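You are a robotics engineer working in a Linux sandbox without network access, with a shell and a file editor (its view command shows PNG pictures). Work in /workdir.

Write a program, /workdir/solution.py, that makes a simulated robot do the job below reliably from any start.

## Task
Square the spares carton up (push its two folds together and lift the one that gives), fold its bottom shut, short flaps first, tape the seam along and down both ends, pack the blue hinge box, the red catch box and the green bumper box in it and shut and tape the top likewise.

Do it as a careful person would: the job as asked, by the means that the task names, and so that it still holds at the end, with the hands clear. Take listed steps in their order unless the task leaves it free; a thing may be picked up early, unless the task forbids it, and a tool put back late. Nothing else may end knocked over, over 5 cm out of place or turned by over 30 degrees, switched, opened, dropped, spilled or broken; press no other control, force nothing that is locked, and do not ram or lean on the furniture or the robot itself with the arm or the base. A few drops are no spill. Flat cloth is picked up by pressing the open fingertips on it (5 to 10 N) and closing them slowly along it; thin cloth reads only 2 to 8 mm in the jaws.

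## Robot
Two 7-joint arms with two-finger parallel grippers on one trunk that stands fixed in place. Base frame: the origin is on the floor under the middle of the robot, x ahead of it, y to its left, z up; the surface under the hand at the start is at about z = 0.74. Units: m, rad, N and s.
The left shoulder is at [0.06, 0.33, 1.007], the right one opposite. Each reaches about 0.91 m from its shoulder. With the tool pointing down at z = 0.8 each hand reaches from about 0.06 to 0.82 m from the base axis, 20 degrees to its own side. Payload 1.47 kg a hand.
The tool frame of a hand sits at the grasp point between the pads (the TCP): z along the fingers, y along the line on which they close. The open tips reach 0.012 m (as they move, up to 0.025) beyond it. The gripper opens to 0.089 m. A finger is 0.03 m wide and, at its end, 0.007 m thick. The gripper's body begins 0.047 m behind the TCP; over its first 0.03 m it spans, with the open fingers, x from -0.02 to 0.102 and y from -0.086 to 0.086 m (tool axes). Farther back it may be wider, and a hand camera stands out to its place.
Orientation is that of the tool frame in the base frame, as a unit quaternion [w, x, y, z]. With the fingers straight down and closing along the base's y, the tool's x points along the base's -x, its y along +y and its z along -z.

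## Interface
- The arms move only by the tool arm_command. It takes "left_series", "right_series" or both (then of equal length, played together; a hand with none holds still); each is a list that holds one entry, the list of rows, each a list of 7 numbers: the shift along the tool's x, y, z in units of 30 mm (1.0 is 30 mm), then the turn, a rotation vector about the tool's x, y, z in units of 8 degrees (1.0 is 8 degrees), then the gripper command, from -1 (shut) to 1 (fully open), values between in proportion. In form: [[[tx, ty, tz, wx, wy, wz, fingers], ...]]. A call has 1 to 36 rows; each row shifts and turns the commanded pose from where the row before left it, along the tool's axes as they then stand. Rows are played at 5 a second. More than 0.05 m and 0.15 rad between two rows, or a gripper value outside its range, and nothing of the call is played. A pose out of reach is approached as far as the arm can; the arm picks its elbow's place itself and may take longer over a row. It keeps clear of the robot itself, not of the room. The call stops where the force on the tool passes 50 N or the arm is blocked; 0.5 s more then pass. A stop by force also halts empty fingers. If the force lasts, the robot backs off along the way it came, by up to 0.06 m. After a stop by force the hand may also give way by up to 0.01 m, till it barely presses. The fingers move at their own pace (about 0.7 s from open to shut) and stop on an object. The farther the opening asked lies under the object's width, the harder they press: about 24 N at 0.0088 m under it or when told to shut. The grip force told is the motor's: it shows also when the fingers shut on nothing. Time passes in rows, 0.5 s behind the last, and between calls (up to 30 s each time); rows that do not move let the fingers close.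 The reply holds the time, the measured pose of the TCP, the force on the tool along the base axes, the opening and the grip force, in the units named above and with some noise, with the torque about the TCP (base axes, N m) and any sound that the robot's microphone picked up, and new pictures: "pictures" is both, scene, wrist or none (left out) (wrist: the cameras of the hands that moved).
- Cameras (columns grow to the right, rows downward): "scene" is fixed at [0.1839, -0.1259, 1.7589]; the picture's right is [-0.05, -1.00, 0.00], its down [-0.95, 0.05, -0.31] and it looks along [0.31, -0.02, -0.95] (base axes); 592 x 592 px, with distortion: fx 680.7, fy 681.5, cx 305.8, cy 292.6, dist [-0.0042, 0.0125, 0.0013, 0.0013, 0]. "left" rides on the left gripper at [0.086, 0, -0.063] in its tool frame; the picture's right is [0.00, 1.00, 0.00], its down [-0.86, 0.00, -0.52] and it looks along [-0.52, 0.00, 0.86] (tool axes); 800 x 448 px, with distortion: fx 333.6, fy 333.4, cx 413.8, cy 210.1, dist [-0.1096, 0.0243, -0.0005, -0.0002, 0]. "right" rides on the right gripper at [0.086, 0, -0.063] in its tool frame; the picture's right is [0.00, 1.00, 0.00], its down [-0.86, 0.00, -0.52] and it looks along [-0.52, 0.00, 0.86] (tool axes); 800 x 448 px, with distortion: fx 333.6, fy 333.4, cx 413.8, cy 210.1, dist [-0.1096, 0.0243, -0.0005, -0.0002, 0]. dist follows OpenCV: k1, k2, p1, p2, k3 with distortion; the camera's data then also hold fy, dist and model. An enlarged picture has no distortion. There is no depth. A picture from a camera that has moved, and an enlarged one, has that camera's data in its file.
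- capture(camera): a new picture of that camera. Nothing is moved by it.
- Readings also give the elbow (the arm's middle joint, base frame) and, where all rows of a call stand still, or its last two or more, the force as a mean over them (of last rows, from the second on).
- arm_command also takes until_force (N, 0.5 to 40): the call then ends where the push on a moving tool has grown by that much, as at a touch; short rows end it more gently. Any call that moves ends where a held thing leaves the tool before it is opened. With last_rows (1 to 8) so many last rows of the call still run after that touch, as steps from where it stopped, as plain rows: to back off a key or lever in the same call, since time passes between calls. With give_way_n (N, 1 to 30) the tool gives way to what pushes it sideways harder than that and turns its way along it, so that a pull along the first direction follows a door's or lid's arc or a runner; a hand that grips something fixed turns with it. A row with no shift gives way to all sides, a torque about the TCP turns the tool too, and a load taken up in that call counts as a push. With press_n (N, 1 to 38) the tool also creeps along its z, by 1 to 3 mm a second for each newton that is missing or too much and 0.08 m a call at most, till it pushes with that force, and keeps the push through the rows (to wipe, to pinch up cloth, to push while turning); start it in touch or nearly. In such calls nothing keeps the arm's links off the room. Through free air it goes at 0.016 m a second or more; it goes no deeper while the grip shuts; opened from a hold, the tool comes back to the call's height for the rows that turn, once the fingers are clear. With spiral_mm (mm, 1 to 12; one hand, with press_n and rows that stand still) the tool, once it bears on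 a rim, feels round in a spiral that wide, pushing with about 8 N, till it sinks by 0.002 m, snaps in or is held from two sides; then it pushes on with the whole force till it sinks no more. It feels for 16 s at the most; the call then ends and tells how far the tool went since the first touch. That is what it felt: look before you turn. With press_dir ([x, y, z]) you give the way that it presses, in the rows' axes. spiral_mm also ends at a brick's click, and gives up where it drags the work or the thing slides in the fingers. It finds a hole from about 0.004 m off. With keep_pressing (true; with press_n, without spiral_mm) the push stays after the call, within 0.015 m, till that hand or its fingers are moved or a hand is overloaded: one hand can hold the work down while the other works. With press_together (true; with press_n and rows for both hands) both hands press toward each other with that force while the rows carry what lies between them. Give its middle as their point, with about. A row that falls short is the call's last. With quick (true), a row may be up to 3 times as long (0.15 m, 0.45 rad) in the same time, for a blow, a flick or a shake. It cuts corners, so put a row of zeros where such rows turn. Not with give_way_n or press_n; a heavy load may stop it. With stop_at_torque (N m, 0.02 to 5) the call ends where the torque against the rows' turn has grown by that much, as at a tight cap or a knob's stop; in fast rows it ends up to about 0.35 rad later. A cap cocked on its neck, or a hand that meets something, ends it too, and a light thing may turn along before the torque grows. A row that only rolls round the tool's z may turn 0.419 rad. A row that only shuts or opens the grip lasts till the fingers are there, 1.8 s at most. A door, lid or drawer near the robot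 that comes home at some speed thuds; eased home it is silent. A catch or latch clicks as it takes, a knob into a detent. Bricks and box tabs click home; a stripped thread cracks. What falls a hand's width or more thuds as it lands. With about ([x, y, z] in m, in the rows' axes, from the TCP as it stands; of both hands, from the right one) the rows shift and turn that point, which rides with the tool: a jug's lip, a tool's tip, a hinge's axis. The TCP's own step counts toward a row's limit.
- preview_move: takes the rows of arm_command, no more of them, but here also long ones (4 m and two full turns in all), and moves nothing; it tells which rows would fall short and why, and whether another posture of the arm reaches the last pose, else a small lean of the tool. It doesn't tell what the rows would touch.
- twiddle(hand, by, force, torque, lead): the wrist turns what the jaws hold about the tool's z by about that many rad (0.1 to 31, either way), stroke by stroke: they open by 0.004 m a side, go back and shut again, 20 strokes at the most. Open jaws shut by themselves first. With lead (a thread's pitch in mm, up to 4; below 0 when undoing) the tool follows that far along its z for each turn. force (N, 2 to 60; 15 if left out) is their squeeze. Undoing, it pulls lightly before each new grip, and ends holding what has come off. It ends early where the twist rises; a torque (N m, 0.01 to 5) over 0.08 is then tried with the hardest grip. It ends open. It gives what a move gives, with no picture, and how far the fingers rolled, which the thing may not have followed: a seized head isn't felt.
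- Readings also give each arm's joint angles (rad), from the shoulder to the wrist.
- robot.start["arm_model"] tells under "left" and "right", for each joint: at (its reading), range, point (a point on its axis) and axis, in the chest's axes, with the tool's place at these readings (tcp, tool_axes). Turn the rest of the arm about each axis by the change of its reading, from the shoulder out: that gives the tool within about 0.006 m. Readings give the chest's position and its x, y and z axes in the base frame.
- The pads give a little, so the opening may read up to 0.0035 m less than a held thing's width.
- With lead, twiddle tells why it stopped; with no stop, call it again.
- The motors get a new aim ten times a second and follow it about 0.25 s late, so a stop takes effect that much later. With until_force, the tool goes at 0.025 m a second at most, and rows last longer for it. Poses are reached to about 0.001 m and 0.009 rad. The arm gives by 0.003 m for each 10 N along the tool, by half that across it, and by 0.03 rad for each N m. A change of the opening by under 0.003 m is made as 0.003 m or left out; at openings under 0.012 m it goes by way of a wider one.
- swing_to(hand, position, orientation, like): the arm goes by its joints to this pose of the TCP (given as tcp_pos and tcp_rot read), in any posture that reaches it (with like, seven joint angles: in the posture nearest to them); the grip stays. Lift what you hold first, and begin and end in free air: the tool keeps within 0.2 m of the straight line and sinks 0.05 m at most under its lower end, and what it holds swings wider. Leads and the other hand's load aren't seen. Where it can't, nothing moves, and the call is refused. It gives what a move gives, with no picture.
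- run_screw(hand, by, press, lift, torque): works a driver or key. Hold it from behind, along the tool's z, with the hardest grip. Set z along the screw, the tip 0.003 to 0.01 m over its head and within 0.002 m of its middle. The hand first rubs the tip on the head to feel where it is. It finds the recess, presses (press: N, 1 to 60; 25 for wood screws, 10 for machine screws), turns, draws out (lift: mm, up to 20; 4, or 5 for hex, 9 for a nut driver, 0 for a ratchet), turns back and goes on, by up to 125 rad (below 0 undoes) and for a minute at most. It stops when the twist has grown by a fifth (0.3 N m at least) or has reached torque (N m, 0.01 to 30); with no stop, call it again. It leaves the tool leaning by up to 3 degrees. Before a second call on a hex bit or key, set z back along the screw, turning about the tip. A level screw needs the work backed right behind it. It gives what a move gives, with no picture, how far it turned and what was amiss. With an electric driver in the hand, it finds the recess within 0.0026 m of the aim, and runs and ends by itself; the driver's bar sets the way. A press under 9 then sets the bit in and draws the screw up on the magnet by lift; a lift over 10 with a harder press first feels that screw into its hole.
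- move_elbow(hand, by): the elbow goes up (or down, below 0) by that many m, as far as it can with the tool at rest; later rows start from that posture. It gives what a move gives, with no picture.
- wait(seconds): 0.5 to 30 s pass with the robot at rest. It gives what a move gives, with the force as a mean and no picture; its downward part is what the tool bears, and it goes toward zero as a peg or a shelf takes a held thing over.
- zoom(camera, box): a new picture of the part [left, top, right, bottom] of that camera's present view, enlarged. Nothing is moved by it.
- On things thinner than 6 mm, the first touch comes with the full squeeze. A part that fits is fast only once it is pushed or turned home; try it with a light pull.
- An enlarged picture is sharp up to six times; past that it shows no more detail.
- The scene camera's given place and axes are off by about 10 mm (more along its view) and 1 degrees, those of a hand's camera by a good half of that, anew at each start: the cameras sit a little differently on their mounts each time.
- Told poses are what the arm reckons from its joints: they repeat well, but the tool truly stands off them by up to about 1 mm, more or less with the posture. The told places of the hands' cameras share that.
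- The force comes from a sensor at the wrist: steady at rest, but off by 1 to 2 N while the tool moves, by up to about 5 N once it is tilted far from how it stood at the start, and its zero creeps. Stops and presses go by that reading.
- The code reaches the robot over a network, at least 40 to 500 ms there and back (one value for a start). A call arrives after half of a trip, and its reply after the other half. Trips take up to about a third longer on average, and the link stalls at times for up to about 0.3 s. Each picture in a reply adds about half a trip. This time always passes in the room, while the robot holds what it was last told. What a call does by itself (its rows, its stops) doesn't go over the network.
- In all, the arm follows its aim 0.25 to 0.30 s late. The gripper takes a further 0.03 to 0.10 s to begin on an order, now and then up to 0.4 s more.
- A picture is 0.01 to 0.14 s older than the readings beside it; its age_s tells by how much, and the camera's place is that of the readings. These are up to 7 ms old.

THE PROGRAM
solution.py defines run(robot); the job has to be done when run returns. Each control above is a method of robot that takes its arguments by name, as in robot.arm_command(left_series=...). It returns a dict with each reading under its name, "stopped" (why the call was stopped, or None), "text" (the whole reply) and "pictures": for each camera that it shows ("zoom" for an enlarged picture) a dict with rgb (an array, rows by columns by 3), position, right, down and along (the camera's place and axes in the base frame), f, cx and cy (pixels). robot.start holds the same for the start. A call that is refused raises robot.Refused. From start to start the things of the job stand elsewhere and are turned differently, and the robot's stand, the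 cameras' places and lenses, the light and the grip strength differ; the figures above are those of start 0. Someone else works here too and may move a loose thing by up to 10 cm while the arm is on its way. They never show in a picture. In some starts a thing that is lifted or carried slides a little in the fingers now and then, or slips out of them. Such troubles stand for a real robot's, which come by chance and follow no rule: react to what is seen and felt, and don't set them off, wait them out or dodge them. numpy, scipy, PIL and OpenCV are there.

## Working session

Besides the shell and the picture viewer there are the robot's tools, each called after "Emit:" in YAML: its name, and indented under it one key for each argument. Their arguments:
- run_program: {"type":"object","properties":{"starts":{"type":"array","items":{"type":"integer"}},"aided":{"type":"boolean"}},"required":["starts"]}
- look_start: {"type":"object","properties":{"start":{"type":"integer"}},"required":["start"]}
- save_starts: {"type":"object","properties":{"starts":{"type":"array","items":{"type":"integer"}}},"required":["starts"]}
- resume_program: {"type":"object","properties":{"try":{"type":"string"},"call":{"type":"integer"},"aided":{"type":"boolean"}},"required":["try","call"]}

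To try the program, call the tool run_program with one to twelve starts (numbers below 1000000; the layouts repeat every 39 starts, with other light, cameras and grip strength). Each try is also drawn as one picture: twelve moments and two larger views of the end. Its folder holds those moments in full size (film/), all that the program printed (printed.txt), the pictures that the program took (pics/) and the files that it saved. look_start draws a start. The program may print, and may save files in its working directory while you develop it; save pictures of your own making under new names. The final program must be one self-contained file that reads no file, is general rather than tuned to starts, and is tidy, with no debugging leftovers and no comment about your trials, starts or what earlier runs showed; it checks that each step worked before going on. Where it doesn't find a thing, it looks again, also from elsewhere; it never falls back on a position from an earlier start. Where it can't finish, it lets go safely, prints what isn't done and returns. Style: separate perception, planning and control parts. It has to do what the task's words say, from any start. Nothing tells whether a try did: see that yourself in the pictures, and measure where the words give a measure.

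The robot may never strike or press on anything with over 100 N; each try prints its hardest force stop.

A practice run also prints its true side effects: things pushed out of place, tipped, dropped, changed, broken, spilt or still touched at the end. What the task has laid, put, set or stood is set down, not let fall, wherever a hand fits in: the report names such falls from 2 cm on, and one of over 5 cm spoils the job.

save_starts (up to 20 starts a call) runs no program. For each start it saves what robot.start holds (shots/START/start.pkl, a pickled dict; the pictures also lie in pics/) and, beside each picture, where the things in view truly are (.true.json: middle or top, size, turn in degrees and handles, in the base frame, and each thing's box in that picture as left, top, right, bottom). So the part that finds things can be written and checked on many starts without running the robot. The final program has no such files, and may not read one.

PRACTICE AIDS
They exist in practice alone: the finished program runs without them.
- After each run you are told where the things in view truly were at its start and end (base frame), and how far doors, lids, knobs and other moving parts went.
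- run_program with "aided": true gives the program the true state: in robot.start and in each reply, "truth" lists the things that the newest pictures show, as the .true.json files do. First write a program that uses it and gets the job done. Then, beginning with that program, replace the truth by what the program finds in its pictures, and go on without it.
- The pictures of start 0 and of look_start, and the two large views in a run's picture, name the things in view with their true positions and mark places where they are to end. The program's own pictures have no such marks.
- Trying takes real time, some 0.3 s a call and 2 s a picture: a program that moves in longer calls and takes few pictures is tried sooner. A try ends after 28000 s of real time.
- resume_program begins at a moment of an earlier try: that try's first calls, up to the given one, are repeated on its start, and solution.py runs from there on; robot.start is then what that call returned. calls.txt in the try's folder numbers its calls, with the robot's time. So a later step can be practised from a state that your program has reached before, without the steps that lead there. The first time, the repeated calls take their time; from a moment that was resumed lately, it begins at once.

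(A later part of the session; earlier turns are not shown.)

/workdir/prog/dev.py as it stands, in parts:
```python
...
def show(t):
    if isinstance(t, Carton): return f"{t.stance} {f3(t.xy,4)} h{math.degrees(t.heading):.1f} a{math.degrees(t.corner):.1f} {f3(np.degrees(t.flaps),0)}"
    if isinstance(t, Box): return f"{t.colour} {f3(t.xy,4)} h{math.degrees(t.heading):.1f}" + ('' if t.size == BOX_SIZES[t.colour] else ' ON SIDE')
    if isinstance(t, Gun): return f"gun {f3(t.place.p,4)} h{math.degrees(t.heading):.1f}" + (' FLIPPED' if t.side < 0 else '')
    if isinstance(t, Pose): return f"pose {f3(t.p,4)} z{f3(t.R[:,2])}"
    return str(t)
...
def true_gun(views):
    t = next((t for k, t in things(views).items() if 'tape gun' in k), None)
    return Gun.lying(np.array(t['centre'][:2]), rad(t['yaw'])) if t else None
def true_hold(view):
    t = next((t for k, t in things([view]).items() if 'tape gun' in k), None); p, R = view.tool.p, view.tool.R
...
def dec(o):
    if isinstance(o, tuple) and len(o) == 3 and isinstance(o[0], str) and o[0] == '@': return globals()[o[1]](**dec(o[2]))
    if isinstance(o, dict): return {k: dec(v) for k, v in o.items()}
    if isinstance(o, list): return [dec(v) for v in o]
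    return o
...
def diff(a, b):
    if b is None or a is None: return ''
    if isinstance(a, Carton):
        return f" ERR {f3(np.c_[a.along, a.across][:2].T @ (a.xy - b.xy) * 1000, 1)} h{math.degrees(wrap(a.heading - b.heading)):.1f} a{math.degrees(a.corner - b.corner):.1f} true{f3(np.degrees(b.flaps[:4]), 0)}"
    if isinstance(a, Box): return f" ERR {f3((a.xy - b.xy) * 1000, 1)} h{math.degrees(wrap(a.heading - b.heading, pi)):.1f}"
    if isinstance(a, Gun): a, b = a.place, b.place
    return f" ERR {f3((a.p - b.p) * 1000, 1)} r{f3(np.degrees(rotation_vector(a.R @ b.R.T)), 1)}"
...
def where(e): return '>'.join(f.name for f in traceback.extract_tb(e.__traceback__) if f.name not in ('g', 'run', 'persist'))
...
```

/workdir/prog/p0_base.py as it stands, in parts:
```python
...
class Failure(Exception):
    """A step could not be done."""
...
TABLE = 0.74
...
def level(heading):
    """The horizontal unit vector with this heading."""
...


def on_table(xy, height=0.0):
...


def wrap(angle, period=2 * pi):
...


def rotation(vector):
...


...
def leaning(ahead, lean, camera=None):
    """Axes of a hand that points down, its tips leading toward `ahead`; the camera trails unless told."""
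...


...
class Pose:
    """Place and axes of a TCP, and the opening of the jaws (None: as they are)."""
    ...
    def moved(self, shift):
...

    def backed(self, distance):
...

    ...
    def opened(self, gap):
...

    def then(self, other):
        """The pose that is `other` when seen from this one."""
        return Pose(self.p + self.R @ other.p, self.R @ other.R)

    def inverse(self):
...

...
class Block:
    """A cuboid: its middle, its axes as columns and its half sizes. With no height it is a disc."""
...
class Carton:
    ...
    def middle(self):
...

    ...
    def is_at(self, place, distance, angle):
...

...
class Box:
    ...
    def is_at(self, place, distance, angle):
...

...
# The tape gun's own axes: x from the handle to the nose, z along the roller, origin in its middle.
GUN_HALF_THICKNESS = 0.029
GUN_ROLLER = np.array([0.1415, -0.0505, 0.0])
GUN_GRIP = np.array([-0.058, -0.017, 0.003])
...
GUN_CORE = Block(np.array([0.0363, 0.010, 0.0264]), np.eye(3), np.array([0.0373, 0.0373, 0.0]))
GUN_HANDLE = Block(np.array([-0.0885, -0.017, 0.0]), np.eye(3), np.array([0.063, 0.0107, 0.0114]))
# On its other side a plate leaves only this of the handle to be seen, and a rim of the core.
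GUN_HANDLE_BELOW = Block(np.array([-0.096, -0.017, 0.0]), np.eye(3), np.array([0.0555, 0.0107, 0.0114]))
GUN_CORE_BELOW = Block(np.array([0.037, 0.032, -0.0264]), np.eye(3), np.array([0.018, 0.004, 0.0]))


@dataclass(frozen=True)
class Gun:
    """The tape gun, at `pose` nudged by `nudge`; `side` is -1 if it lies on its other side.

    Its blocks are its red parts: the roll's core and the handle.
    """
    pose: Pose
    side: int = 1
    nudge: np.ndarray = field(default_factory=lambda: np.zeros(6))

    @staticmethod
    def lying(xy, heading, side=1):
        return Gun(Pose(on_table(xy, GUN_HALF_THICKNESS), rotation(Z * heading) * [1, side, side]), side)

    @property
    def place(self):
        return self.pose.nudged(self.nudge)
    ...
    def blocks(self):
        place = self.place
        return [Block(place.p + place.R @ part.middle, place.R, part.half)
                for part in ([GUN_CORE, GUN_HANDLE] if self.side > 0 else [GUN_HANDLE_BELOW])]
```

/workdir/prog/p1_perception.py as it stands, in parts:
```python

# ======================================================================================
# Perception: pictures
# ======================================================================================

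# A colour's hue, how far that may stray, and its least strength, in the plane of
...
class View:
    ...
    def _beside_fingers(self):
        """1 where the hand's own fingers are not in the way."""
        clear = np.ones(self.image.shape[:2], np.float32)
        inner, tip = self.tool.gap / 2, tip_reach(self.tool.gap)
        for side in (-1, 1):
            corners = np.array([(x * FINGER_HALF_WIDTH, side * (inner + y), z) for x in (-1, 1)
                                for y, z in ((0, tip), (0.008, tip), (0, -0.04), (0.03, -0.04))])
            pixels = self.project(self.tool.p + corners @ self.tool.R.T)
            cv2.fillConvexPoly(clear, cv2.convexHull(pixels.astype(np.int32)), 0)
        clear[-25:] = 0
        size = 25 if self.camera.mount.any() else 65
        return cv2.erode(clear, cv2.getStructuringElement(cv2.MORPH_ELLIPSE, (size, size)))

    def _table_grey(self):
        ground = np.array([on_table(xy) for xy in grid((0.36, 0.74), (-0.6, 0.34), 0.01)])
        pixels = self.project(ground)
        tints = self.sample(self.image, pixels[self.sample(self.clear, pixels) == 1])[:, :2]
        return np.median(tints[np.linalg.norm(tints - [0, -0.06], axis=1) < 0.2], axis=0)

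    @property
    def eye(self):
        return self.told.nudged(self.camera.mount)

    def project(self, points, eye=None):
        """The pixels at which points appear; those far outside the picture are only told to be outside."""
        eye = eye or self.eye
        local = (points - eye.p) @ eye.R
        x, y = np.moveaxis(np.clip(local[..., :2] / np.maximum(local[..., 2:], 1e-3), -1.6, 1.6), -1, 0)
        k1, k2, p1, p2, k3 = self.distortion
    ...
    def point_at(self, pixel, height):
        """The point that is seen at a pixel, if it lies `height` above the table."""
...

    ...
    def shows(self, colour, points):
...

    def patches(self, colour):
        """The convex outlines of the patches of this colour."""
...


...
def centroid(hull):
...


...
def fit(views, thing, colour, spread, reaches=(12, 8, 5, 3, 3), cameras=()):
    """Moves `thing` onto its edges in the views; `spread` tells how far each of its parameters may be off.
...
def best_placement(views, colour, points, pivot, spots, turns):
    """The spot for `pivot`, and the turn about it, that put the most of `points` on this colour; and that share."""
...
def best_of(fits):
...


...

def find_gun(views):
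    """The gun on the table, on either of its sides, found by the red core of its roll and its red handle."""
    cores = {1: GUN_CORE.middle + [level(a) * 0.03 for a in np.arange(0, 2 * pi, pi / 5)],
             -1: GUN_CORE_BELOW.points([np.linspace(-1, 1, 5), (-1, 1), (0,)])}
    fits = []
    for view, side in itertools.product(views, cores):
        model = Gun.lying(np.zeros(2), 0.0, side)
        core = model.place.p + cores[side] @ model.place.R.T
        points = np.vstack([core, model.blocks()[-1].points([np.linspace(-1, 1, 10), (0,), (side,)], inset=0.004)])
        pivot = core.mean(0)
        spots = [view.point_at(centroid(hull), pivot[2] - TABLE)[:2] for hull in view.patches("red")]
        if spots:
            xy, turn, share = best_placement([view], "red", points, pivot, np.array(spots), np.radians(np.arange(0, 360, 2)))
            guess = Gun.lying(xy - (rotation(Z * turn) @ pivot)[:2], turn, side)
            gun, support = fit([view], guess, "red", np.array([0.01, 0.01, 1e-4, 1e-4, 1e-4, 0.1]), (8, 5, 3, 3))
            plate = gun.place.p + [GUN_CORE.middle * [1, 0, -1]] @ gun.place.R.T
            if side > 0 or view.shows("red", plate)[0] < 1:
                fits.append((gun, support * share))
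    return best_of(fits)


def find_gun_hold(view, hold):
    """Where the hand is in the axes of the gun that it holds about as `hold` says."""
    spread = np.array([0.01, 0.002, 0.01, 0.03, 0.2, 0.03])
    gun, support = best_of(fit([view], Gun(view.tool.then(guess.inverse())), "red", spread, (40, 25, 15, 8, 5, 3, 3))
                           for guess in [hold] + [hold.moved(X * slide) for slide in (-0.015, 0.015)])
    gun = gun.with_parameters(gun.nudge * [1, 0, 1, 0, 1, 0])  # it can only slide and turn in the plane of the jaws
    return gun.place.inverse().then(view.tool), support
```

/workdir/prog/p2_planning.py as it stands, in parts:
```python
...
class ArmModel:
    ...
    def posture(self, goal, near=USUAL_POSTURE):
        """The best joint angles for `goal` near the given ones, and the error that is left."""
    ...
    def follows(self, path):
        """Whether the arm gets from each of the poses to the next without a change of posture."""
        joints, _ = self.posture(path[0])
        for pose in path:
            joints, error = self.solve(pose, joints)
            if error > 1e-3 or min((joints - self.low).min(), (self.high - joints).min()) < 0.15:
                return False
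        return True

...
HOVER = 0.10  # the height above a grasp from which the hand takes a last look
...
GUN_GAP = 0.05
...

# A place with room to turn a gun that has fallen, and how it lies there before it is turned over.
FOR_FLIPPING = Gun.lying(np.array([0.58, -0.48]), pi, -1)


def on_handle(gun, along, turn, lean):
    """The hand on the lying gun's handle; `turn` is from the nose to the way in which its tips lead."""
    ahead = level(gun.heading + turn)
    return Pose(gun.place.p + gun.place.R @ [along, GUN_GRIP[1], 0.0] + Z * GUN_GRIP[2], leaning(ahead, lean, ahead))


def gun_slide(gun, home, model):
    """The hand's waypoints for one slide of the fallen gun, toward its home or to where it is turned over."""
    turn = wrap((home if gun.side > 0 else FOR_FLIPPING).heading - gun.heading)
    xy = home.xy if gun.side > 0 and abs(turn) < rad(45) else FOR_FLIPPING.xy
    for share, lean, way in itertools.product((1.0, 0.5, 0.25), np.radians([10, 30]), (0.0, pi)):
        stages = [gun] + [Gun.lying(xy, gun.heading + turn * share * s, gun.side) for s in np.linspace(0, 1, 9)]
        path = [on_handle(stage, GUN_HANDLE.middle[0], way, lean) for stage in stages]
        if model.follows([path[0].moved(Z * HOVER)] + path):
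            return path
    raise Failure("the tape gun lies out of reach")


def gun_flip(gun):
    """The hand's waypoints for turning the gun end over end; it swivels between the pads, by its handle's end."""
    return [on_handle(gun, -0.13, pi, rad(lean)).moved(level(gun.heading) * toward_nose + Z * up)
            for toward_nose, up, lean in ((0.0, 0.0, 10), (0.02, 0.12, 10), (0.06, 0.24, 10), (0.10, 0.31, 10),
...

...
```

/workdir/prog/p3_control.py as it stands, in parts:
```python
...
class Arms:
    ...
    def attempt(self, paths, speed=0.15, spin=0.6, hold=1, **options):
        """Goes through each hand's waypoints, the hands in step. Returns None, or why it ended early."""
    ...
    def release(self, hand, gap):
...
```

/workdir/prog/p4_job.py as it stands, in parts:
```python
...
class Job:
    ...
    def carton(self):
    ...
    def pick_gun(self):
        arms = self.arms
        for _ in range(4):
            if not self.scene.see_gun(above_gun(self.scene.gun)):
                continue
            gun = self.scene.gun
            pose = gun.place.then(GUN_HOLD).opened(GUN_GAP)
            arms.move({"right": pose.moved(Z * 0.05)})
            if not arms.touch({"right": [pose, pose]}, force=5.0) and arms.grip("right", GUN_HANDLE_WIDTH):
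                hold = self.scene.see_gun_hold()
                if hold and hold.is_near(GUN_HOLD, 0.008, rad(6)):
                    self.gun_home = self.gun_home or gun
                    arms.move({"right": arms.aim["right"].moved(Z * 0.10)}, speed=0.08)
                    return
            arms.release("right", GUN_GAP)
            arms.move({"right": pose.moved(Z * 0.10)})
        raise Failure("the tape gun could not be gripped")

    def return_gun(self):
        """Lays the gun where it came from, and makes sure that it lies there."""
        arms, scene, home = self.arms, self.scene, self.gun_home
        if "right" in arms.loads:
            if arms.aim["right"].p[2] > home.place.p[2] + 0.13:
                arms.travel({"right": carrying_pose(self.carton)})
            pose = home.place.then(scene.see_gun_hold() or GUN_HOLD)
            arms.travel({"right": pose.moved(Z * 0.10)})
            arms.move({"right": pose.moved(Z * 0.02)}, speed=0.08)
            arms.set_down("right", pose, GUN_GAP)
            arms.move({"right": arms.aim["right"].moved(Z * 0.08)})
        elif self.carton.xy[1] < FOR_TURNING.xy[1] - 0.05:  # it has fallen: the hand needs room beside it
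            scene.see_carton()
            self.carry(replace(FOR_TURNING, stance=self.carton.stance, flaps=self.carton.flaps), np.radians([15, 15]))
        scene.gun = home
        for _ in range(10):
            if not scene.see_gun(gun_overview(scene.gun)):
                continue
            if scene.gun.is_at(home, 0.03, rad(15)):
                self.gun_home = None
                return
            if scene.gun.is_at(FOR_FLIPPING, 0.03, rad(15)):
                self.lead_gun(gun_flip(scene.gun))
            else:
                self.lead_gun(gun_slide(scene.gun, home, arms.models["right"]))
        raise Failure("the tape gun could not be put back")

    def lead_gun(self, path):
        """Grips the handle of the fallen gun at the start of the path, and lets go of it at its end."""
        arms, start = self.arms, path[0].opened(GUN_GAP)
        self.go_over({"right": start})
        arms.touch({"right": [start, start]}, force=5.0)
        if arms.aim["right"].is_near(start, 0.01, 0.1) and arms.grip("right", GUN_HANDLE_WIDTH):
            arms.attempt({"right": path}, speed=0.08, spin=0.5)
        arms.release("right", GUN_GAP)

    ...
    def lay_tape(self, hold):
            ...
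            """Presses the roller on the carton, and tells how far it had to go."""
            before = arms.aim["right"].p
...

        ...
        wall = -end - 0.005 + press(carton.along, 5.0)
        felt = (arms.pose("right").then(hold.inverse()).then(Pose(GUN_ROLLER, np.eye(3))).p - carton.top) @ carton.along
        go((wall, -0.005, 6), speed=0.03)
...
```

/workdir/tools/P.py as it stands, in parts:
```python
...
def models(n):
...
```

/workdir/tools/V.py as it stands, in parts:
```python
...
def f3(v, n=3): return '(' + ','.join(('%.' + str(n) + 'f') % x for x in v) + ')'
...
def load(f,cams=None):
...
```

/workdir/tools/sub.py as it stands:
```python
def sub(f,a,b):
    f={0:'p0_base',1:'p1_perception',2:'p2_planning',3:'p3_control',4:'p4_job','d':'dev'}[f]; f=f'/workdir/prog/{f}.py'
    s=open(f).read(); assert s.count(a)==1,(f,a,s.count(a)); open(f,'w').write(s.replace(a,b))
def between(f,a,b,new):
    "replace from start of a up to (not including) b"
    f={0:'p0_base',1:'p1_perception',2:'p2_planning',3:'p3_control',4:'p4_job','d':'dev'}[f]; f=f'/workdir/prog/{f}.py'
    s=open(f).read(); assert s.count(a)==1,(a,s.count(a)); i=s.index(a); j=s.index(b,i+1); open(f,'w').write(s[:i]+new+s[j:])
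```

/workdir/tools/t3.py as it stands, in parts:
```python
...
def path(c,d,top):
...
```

Emit:
resume_program:
  try: "057_start29"
  call: 225
  aided: true

```text
start 29: the program ran to its end; ended at 582 s after 34 calls; force stops 0; side effects: none; picture: runs/063_start29/film.png
truly, at the start (base frame, m): blue hinge box middle [0.907, 0.241, 0.758], turned 82.0 degrees; spares carton inside top [0.631, 0.2, 0.813], turned -175.0 degrees; red catch box middle [0.841, 0.023, 0.759], turned -176.0 degrees; green bumper box middle [0.864, -0.097, 0.754], turned -96.0 degrees; spares carton back top flap middle [0.502, 0.058, 0.751], turned to 0.0 degrees (shut 90.0, open 0.0); spares carton right top flap middle [0.472, 0.059, 0.744], turned to -0.0 degrees (shut 90.0, open 0.0); spares carton back bottom flap middle [0.488, 0.23, 0.751], turned to 0.0 degrees (shut 90.0, open 0.0); spares carton right bottom flap middle [0.458, 0.223, 0.744], turned to -0.0 degrees (shut 90.0, open 0.0); spares carton back wall middle [0.495, 0.144, 0.751], turned to 178.0 degrees (shut 90.0, open 0.0); spares carton right wall middle [0.465, 0.141, 0.744], turned to 2.0 degrees (shut 90.0, open 0.0); spares carton front top flap middle [0.642, 0.07, 0.742], turned to 0.0 degrees (shut 90.0, open 0.0); spares carton left top flap middle [0.671, 0.076, 0.748], turned to 0.0 degrees (shut 90.0, open 0.0); spares carton front bottom flap middle [0.627, 0.242, 0.742], turned to 0.0 degrees (shut 90.0, open 0.0); spares carton left bottom flap middle [0.657, 0.24, 0.748], turned to 0.0 degrees (shut 90.0, open 0.0); spares carton left wall middle [0.664, 0.158, 0.748], turned to 2.0 degrees (shut 90.0, open 0.0)
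truly, at the end (base frame, m): spares carton middle [0.433, -0.045, 0.861], turned -102.0 degrees; blue hinge box middle [0.615, 0.31, 0.758], turned 10.0 degrees; spares carton inside top [0.503, -0.059, 0.906], turned -102.0 degrees; red catch box middle [0.497, 0.31, 0.759], turned -170.0 degrees; green bumper box middle [0.69, 0.211, 0.754], turned -80.0 degrees; spares carton left bottom flap middle [0.516, 0.005, 0.91], turned to 86.8 degrees (shut 90.0, open 0.0); spares carton back bottom flap middle [0.546, -0.069, 0.934], turned to 52.1 degrees (shut 90.0, open 0.0); spares carton front bottom flap middle [0.459, -0.051, 0.935], turned to 50.4 degrees (shut 90.0, open 0.0); spares carton left wall middle [0.523, 0.04, 0.861], turned to 89.8 degrees (shut 90.0, open 0.0); spares carton right bottom flap middle [0.49, -0.124, 0.907], turned to 92.2 degrees (shut 90.0, open 0.0); spares carton right wall middle [0.483, -0.159, 0.861], turned to 89.8 degrees (shut 90.0, open 0.0); spares carton back wall middle [0.573, -0.074, 0.861], turned to 90.2 degrees (shut 90.0, open 0.0); spares carton left top flap middle [0.523, 0.04, 0.779], turned to 0.0 degrees (shut 90.0, open 0.0); spares carton right top flap middle [0.482, -0.159, 0.779], turned to -0.1 degrees (shut 90.0, open 0.0); spares carton back top flap middle [0.572, -0.074, 0.775], turned to 1.4 degrees (shut 90.0, open 0.0); spares carton front top flap middle [0.432, -0.045, 0.775], turned to -0.8 degrees (shut 90.0, open 0.0)
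truly, parts that move: spares carton back top flap turns from 90 (shut) to 0 (open) degrees: 0 at the start, 0 to 1.8 on the way, 1.4 at the end; spares carton right top flap turns from 90 (shut) to 0 (open) degrees: -0 at the start, -0.1 to -0 on the way, -0.1 at the end; spares carton back bottom flap turns from 90 (shut) to 0 (open) degrees: 0 at the start, 0 to 52.9 on the way, 52.1 at the end; spares carton right bottom flap turns from 90 (shut) to 0 (open) degrees: -0 at the start, -0 to 92.2 on the way, 92.2 at the end; spares carton back wall turns from 90 (shut) to 0 (open) degrees: 178 at the start, 90.2 to 178 on the way, 90.2 at the end; spares carton right wall turns from 90 (shut) to 0 (open) degrees: 2 at the start, 2 to 89.8 on the way, 89.8 at the end; spares carton front top flap turns from 90 (shut) to 0 (open) degrees: 0 at the start, -1.3 to 0 on the way, -0.8 at the end; spares carton left top flap turns from 90 (shut) to 0 (open) degrees: 0 at the start, 0 to 0 on the way, 0 at the end
FAILED Failure('the tape gun was nowhere to be seen') experiment>return_gun>see_gun>search
```

```bash
cd /workdir; cat runs/063*/log.txt | cut -c1-250; python3 tools/m.py 3 520 $(ls runs/063*/pics/*.png | tail -7 | head -6)
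```

```text
[226] 522s x6 |l F(-0.4,-2.2,6.2) |r F(-0.2,0.7,0.4) e(0,1,-1)
DROP 0.35 pose (0.5551,-0.4022,0.9766) z(0.574,0.546,-0.610)
[227] 523s x3 |l F(0.1,-1.6,6.0) |r F(-0.3,0.4,0.4) e(0,1,-1)
[228] 525s wait |l F(0.1,-1.5,5.9)
   snap frbf=71 ribf=92 lebf=89 babf=53 riw=89 lew=89 baw=91 frtf=-1 letf=0
[{'name': 'red tape gun', 'centre': [0.637, -0.476, 0.786], 'size': [0.307, 0.125, 0.058], 'yaw': -4.0, 'tilt': 90, 'foot_top_z': [0.706, 0.865], 'handles': [[0.546, -0.471, 0.758]]}]
[230] 528s x7 |l F(0.1,-0.0,-0.2) e(0,2,16) r(1.6,-0.3,-0.0) |r F(-0.3,0.8,0.2)
-- return_gun @230
[231] 528s x2 |l F(0.3,-0.0,-0.5) e(0,2,15) r(1.6,-0.3,-0.0) |r F(-0.4,0.5,-0.2)
[232] 533s x14 |l F(0.4,-0.1,0.2) e(-1,-1,15) r(1.7,-0.3,-0.3) |r F(-0.5,0.4,-0.1)
  >> find_carton[2] bottom up (0.4508,-0.1823) h-127.0 a89.0 (50,92,53,87,-0,0,2,0) s=0.77 ERR (0.2,-1.4) h-0.0 a-0.3 true(51,92,53,88) 2.5s
-- carry bottom up (0.5000,-0.0600) h-102.0 a90.0 (50,92,53,87,-0,0,2,0) [0.26179939 0.26179939] @234
[235] 540s x17 |l F(0.3,-0.2,-0.4) |r F(0.1,0.2,0.6)
[236] 543s x10 |l F(0.4,-0.5,-0.2) |r F(0.1,0.5,0.6)
[237] 547s x16 |l F(0.2,-0.5,-0.2) |r F(-0.2,0.7,-0.1)
[238] 548s x3 |l F(-4.3,-0.2,-0.3) e(-3,0,-0) |r F(4.8,0.6,0.4) e(1,2,0)
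[239] 549s x2 |l F(-10.0,-0.9,0.0) e(-8,0,-0) |r F(9.4,0.8,0.1) e(3,2,0)
[240] 553s x15 |l F(-7.0,-3.7,-0.5) e(-6,-2,-0) |r F(7.1,3.9,-0.3) e(4,4,-0)
[241] 554s x6 |l F(-1.0,-1.2,-0.5) e(-7,-2,9) |r F(1.3,0.8,0.5) e(3,5,8) !! stopped in row 5 (right hand): touch
[242] 556s x5 |l F(0.4,-0.5,-0.4) |r F(-0.1,0.5,0.6)
[243] 557s x5 |l F(0.3,-0.3,-0.7) |r F(0.0,0.4,0.1)
[244] 561s x12 |l F(0.4,-0.5,-0.3) |r F(0.1,0.8,0.3)
  >> find_carton[2] bottom up (0.5021,-0.0591) h-101.7 a89.8 (50,93,53,87,-0,-0,2,0) s=0.85 ERR (-0.2,-0.7) h-0.0 a-0.2 true(50,92,52,87) 1.7s
[247] 567s x17 |r F(0.0,0.8,0.2)
[248] 568s x3 |r F(0.3,0.6,0.2)
  >> find_gun[1] gun (0.6382,-0.4638,0.7690) h-4.8 s=0.16 ERR (1.2,12.2,0.0) r(0.0,-0.0,-0.8) 0.2s
[250] 570s x2 |r F(-0.0,0.7,0.7) e(1,0,2)
[251] 571s x5 |r F(0.5,0.8,0.2)
  >> find_gun[1] gun (0.6411,-0.4634,0.7690) h-5.7 s=0.21 ERR (4.1,12.6,-0.0) r(-0.0,-0.0,-1.7) 0.2s
[253] 574s x5 |r F(0.2,0.6,0.0)
[254] 577s swing_to |r F(0.1,0.4,0.4) rq(0.02,0.15,-0.03,1.63,0.00,0.83,-0.01) el(0.16,-0.33,1.29)
[255] 578s x2 |r F(0.1,0.2,0.3)
  >> find_gun[1] gun (0.4901,0.2228,0.7690) h12.7 s=0.17 ERR (-146.9,698.8,0.0) r(-0.0,-0.0,16.7) 0.2s
[257] 581s x10 |r F(0.5,0.3,0.4)
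  >> find_gun[1] gun (0.6419,-0.4671,0.7690) h-10.0 s=0.16 0.2s
FAILED Failure('the tape gun was nowhere to be seen') in experiment>return_gun>see_gun>search
   snap lebf=87 babf=52 frbf=50 lew=90 ribf=92 riw=90 baw=90 letf=0 ritf=-0 batf=1 frtf=-1
end @259 cpu 9
```

View /workdir/out/m.png

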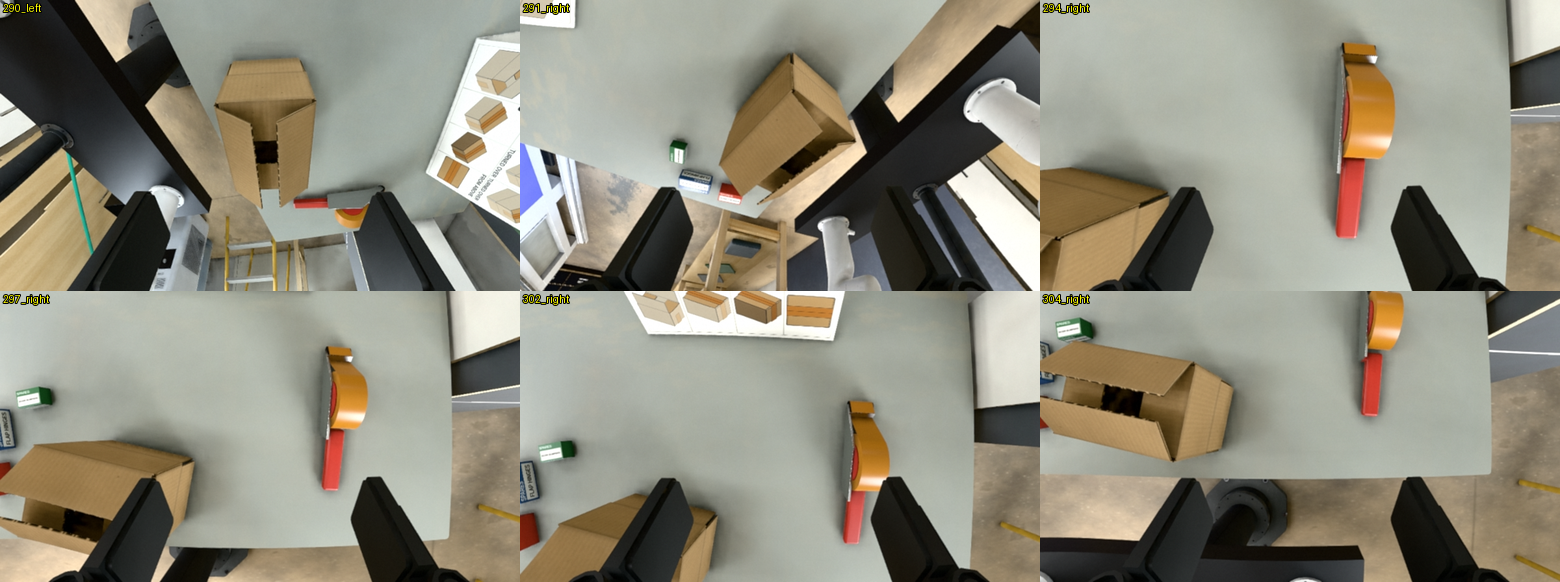

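```bash
cd /workdir && for r in 057 058 059 062 063; do echo == $r; grep -E '^(22[2-8])\b' runs/$r*/calls.txt | cut -c1-170; head -4 runs/$r*/log.txt | cut -c1-170; done; cat exp/$(ls -t exp | sed -n 2p)
```

```text
== 057
222 515.1 s arm_command
223 516.7 s arm_command
224 516.8 s capture
225 519.3 s arm_command
226 521.8 s arm_command
227 521.9 s zoom
==== step 2 shutting and taping the bottom @198
-- seal bottom up @198
-- bring_carton bottom up @198
-- fold_long_flaps @198
== 058
222 515.1 s arm_command
223 516.7 s arm_command
224 516.8 s capture
225 519.3 s arm_command
226 523.9 s wait
227 524.0 s capture
228 529.0 s arm_command
[226] 524s wait |l F(-1.3,-0.7,19.7) |r F(0.1,0.2,-4.0) g22.0
  >> find_gun_hold[1] pose (-0.0587,-0.0170,0.0036) z(0.761,0.000,-0.649) s=0.89 ERR (0.0,0.9,1.6) r(0.0,-0.5,0.0) 0.2s
[228] 529s x20 |l F(-1.3,-1.5,19.9) |r F(-0.4,0.7,-4.0) g22.0
  >> find_gun_hold[1] pose (-0.0595,-0.0170,0.0037) z(0.778,0.000,-0.628) s=0.89 ERR (0.3,0.0,1.1) r(0.0,-0.8,0.0) 0.1s
== 059
222 515.1 s arm_command
223 516.7 s arm_command
224 516.8 s capture
225 519.3 s arm_command
226 522.9 s wait
227 527.8 s arm_command
228 527.9 s capture
[226] 523s wait |l F(-1.2,-0.9,19.7)
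-- tape @226
[227] 528s x20 |l F(-1.4,-1.4,20.2) |r F(-0.7,1.0,-4.7) g22.0
  >> find_gun_hold[1] pose (-0.0594,-0.0170,0.0034) z(0.777,0.000,-0.630) s=0.89 ERR (0.3,-0.3,1.0) r(0.0,-0.5,-0.0) 0.2s
== 062
222 515.1 s arm_command
223 516.7 s arm_command
224 516.8 s capture
225 519.3 s arm_command
226 521.4 s arm_command
227 522.7 s arm_command
228 524.8 s wait
[226] 521s x6 |l F(-1.3,-0.9,19.8) |r F(0.1,0.4,-4.1) e(-0,1,-1) g22.0
DROP 0.35 pose (0.5199,-0.4214,0.9756) z(0.549,0.473,-0.689)
[227] 523s x3 |l F(-1.4,-1.7,19.9) |r F(-0.0,0.7,0.4)
[228] 525s wait |l F(-1.2,-1.3,19.5)
== 063
222 515.1 s arm_command
223 516.7 s arm_command
224 516.8 s capture
225 519.7 s arm_command
226 521.6 s arm_command
227 523.2 s arm_command
228 525.3 s wait
[226] 522s x6 |l F(-0.4,-2.2,6.2) |r F(-0.2,0.7,0.4) e(0,1,-1)
DROP 0.35 pose (0.5551,-0.4022,0.9766) z(0.574,0.546,-0.610)
[227] 523s x3 |l F(0.1,-1.6,6.0) |r F(-0.3,0.4,0.4) e(0,1,-1)
[228] 525s wait |l F(0.1,-1.5,5.9)
def experiment(job):
    a=job.arms; free={'left':np.zeros(3),'right':np.zeros(3)}
    a.wait(3)
    job.tape(free); snap(job); job.return_gun()
    views = job.scene.see_flaps([90, 90, 90, 90])
    views += job.scene.look(looks_at(job.carton.middle, rad(55), 0.27, 0.3), ("right",))
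    find_tape(views, job.carton)
    for i, (name, step) in list(enumerate(job.steps()))[3:]:
        log(f'==== step {i} {name} @{SPY.n}'); job.persist(step)
```

```bash
cd /workdir; python3 - <<'E'
exec(open('/workdir/tools/sub.py').read())
between(0,'# On its other side a plate','    @property\n    def place','''# On its other side a plate leaves only this of the handle to be seen, and a rim of the core.
GUN_BARE_HANDLE = Block(np.array([-0.096, -0.017, 0.0]), np.eye(3), np.array([0.0555, 0.0107, 0.0114]))
GUN_CORE_RIM = Block(np.array([0.037, 0.032, -0.0264]), np.eye(3), np.array([0.018, 0.004, 0.0]))
RIGHT_WAY_UP, ON_EDGE, UPSIDE_DOWN = "right way up", "on edge", "upside down"
# How it rests on the table: the height of its middle, its pitch and its roll.
GUN_RESTS = {RIGHT_WAY_UP: (0.029, 0.0, 0.0), ON_EDGE: (0.046, rad(-7), pi / 2), UPSIDE_DOWN: (0.029, 0.0, pi)}


@dataclass(frozen=True)
class Gun:
    """The tape gun, at `pose` nudged by `nudge`. Its blocks are its red parts: the roll's core and the handle."""
    pose: Pose
    stance: str = RIGHT_WAY_UP
    nudge: np.ndarray = field(default_factory=lambda: np.zeros(6))

    @staticmethod
    def lying(xy, heading, stance=RIGHT_WAY_UP):
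        height, pitch, roll = GUN_RESTS[stance]
        return Gun(Pose(on_table(xy, height), rotation(Z * heading) @ rotation(Y * pitch) @ rotation(X * roll)), stance)

''')
sub(0,"GUN_HALF_THICKNESS = 0.029\n","")
sub(0,'''        return [Block(place.p + place.R @ part.middle, place.R, part.half)
                for part in ([GUN_CORE, GUN_HANDLE] if self.side > 0 else [GUN_HANDLE_BELOW])]''','''        parts = [GUN_CORE, GUN_HANDLE] if self.stance == RIGHT_WAY_UP else [GUN_BARE_HANDLE]
        return [Block(place.apply(part.middle), place.R, part.half) for part in parts]''')
sub(0,'''    def then(self, other):''','''    def apply(self, points):
        """Where points that are given in its own axes are."""
        return self.p + points @ self.R.T

    def then(self, other):''')
sub(0,"return Pose(self.p + self.R @ other.p, self.R @ other.R)","return Pose(self.apply(other.p), self.R @ other.R)")
sub(1,"self.project(self.tool.p + corners @ self.tool.R.T)","self.project(self.tool.apply(corners))")
sub(4,'''(arms.pose("right").then(hold.inverse()).then(Pose(GUN_ROLLER, np.eye(3))).p - carton.top)''','''(arms.pose("right").then(hold.inverse()).apply(GUN_ROLLER) - carton.top)''')
between(1,'def find_gun(views)','def find_gun_hold','''def stance_likeness(view, gun):
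    """How well the top of the gun's roll suits its stance (0 to 1): there one sees the core, the tape or the plate."""
    hub = gun.place.apply(GUN_CORE.middle * [1, 0.5, 0]) + np.outer([-0.015, 0.0, 0.015], level(gun.heading))
    if gun.stance == ON_EDGE:
        return 0.8 * view.shows("card", hub + Z * 0.0525).mean()
    return 1.0 if gun.stance == RIGHT_WAY_UP else 1 - view.shows("red", hub + Z * 0.028).mean()


def find_gun(views):
    """The gun on the table, however it lies. Each red patch is tried as the part that marks a stance."""
    handle = GUN_BARE_HANDLE.points([np.linspace(-1, 1, 10), (0,), (0,)], inset=0.004)
    marks = {RIGHT_WAY_UP: GUN_CORE.middle + [level(a) * 0.03 for a in np.arange(0, 2 * pi, pi / 5)], ON_EDGE: handle,
             UPSIDE_DOWN: GUN_CORE_RIM.points([np.linspace(-1, 1, 5), (-1, 1), (0,)])}
    fits = []
    for view, stance, half_turn in itertools.product(views, marks, (0, 180)):
        place = Gun.lying(np.zeros(2), 0.0, stance).place
        pivot, points = place.apply(marks[stance].mean(0)), place.apply(np.vstack([marks[stance], handle]))
        spots = np.array([view.point_at(centroid(hull), pivot[2] - TABLE)[:2] for hull in view.patches("red")])
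        if len(spots):
            xy, turn, share = best_placement([view], "red", points, pivot, spots, np.radians(half_turn + np.arange(180)))
            guess = Gun.lying(xy - (rotation(Z * turn) @ pivot)[:2], turn, stance)
            upward = abs(place.R[2]) > 0.9  # it may shift along the table and turn on it
            gun, support = fit([view], guess, "red", np.r_[np.where(upward, 1e-4, 0.01), np.where(upward, 0.1, 1e-4)],
                               (8, 5, 3, 3))
            fits.append((gun, support * share * stance_likeness(view, gun)))
    return best_of(fits)


''')
between(2,'# A place with room to turn a gun','''

# ======================================================================================
# Planning: the boxes''','''# A place with room to turn a gun that has fallen, and how it lies there before it is turned over.
FOR_FLIPPING = Gun.lying(np.array([0.58, -0.48]), pi, UPSIDE_DOWN)


def on_handle(gun, along, turn, lean):
    """The hand on the lying gun's handle; `turn` is from the nose to the way in which its tips lead."""
    ahead = level(gun.heading + turn)
    return Pose(on_table(gun.place.apply(GUN_GRIP * Y + X * along), 0.032), leaning(ahead, lean, ahead))


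def rescue_paths(gun, home):
    """Waypoints for a hand on the handle of the fallen gun that bring it nearer to lying at home; the best first."""
    if gun.is_at(FOR_FLIPPING, 0.03, rad(15)):  # end over end, swivelling between the pads
        yield [on_handle(gun, -0.13, pi, rad(lean)).moved(level(gun.heading) * toward_nose + Z * up)
               for toward_nose, up, lean in ((0.0, 0.0, 10), (0.02, 0.12, 10), (0.06, 0.24, 10), (0.10, 0.31, 10),
                                             (0.12, 0.32, 65), (0.14, 0.25, 60), (0.20, 0.17, 50), (0.245, 0.08, 45),
                                             (0.26, 0.003, 40))]
    turn = wrap((home if gun.stance == RIGHT_WAY_UP else FOR_FLIPPING).heading - gun.heading)
    xy = home.xy if gun.stance == RIGHT_WAY_UP and abs(turn) < rad(45) else FOR_FLIPPING.xy
    for share, lean, way in itertools.product((1.0, 0.5, 0.25), np.radians([10, 30]), (0.0, pi)):
        stages = [gun] + [Gun.lying(xy, gun.heading + turn * share * s, gun.stance) for s in np.linspace(0, 1, 9)]
        start, *slide = [on_handle(stage, GUN_HANDLE.middle[0], way, lean) for stage in stages]
        tipped = Pose(start.p + Z * 0.012, rotation(-level(gun.heading) * rad(50)) @ start.R)
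        yield [start] + ([tipped] if gun.stance == ON_EDGE else slide)
''')
sub(2,'''    """The hand on the lying gun's handle''','''    """The hand on the lying gun's handle''')
sub(4,'''            if scene.gun.is_at(FOR_FLIPPING, 0.03, rad(15)):
                self.lead_gun(gun_flip(scene.gun))
            else:
                self.lead_gun(gun_slide(scene.gun, home, arms.models["right"]))
''','''            self.lead_gun(next(filter(arms.models["right"].follows, rescue_paths(scene.gun, home)), None))
''')
sub(4,'''        arms, start = self.arms, path[0].opened(GUN_GAP)
''','''        if not path:
            raise Failure("the tape gun lies out of reach")
        arms, start = self.arms, path[0].opened(GUN_GAP)
''')
sub(4,'''        arms.release("right", GUN_GAP)

    def tape''','''        arms.release("right", GUN_GAP)
        arms.attempt({"right": arms.aim["right"].backed(0.04)}, speed=0.08)

    def tape''')
sub(2,'''        """Whether the arm gets from each of the poses to the next without a change of posture."""
        joints, _ = self.posture(path[0])
        for pose in path:''','''        """Whether the arm gets down to the first pose, and from each to the next, without a change of posture."""
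        joints, _ = self.posture(path[0])
        for pose in [path[0].moved(Z * HOVER)] + path:''')
sub('d',"(' FLIPPED' if t.side < 0 else '')","('' if t.stance == RIGHT_WAY_UP else ' ' + t.stance)")
sub('d',"""    if isinstance(a, Gun): a, b = a.place, b.place""","""    if isinstance(a, Gun): return f" ERR {f3((a.xy - b.xy) * 1000, 1)} h{math.degrees(wrap(a.heading - b.heading)):.1f} {b.stance * (b.stance != a.stance)}\"""")
sub('d',"rad(t['yaw'])) if t else None\ndef true_hold","rad(t['yaw']), [RIGHT_WAY_UP, ON_EDGE, UPSIDE_DOWN][round(t['tilt'] / 90)]) if t else None\ndef true_hold")
sub('d',"return globals()[o[1]](**dec(o[2]))","return globals()[o[1]](**{k: v for k, v in dec(o[2]).items() if k != 'side'})")
E
cat > /tmp/a.py <<'E'
exec(open('/workdir/tools/V.py').read())
for f in sorted(glob.glob('runs/06[0123]*/looks/*find_gun_[0-9]*')):
    vs,mm=load(f); t0=time.time()
    r=find_gun(vs); print(f[5:8],f.split('/')[-1][:4],show(r[0]),round(r[1],2),diff(r[0],true_gun(vs)),f'{time.time()-t0:.1f}s')
E
python3 /tmp/a.py
```

```text
060 0426 gun (0.6481,-0.4043,0.7690) h-1.9 0.88  ERR (-0.9,-1.3) h-0.9  0.8s
060 0476 gun (0.6483,-0.4070,0.7690) h-0.7 0.87  ERR (-1.7,-2.0) h-0.7  0.7s
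061 0012 gun (0.6119,-0.4075,0.7690) h13.8 0.94  ERR (3.9,1.5) h0.8  3.4s
061 0173 gun (0.6099,-0.4040,0.7690) h9.7 0.63  ERR (1.9,5.0) h-3.3  0.7s
061 0223 gun (0.6120,-0.4021,0.7690) h9.5 0.93  ERR (4.0,1.9) h0.5  0.7s
061 0369 gun (0.6124,-0.4036,0.7690) h11.8 0.71  0.7s
061 0419 gun (0.6125,-0.3975,0.7690) h6.2 0.94  ERR (3.5,2.5) h0.2  0.7s
062 0234 gun (0.4895,-0.3146,0.7690) h48.7 upside down 0.26  0.7s
062 0237 gun (0.4998,-0.3030,0.7690) h44.0 upside down 0.65  ERR (3.8,4.0) h0.0  0.7s
062 0239 gun (0.5543,0.2495,0.7690) h-162.5 0.19  ERR (58.3,556.5) h153.5 upside down 0.7s
062 0241 gun (0.4933,-0.3077,0.7690) h43.2 upside down 0.86  0.7s
063 0249 gun (0.6481,-0.4703,0.7865) h1.4 on edge 0.26  ERR (11.1,5.7) h5.4  0.6s
063 0252 gun (0.6381,-0.4791,0.7854) h-2.6 on edge 0.45  ERR (1.1,-3.1) h1.4  0.5s
063 0256 gun (0.6364,-0.4785,0.7858) h-2.1 on edge 0.38  ERR (-0.6,-2.5) h1.9  0.6s
063 0258 gun (0.6482,-0.4756,0.7863) h-0.7 on edge 0.44  0.6s
```

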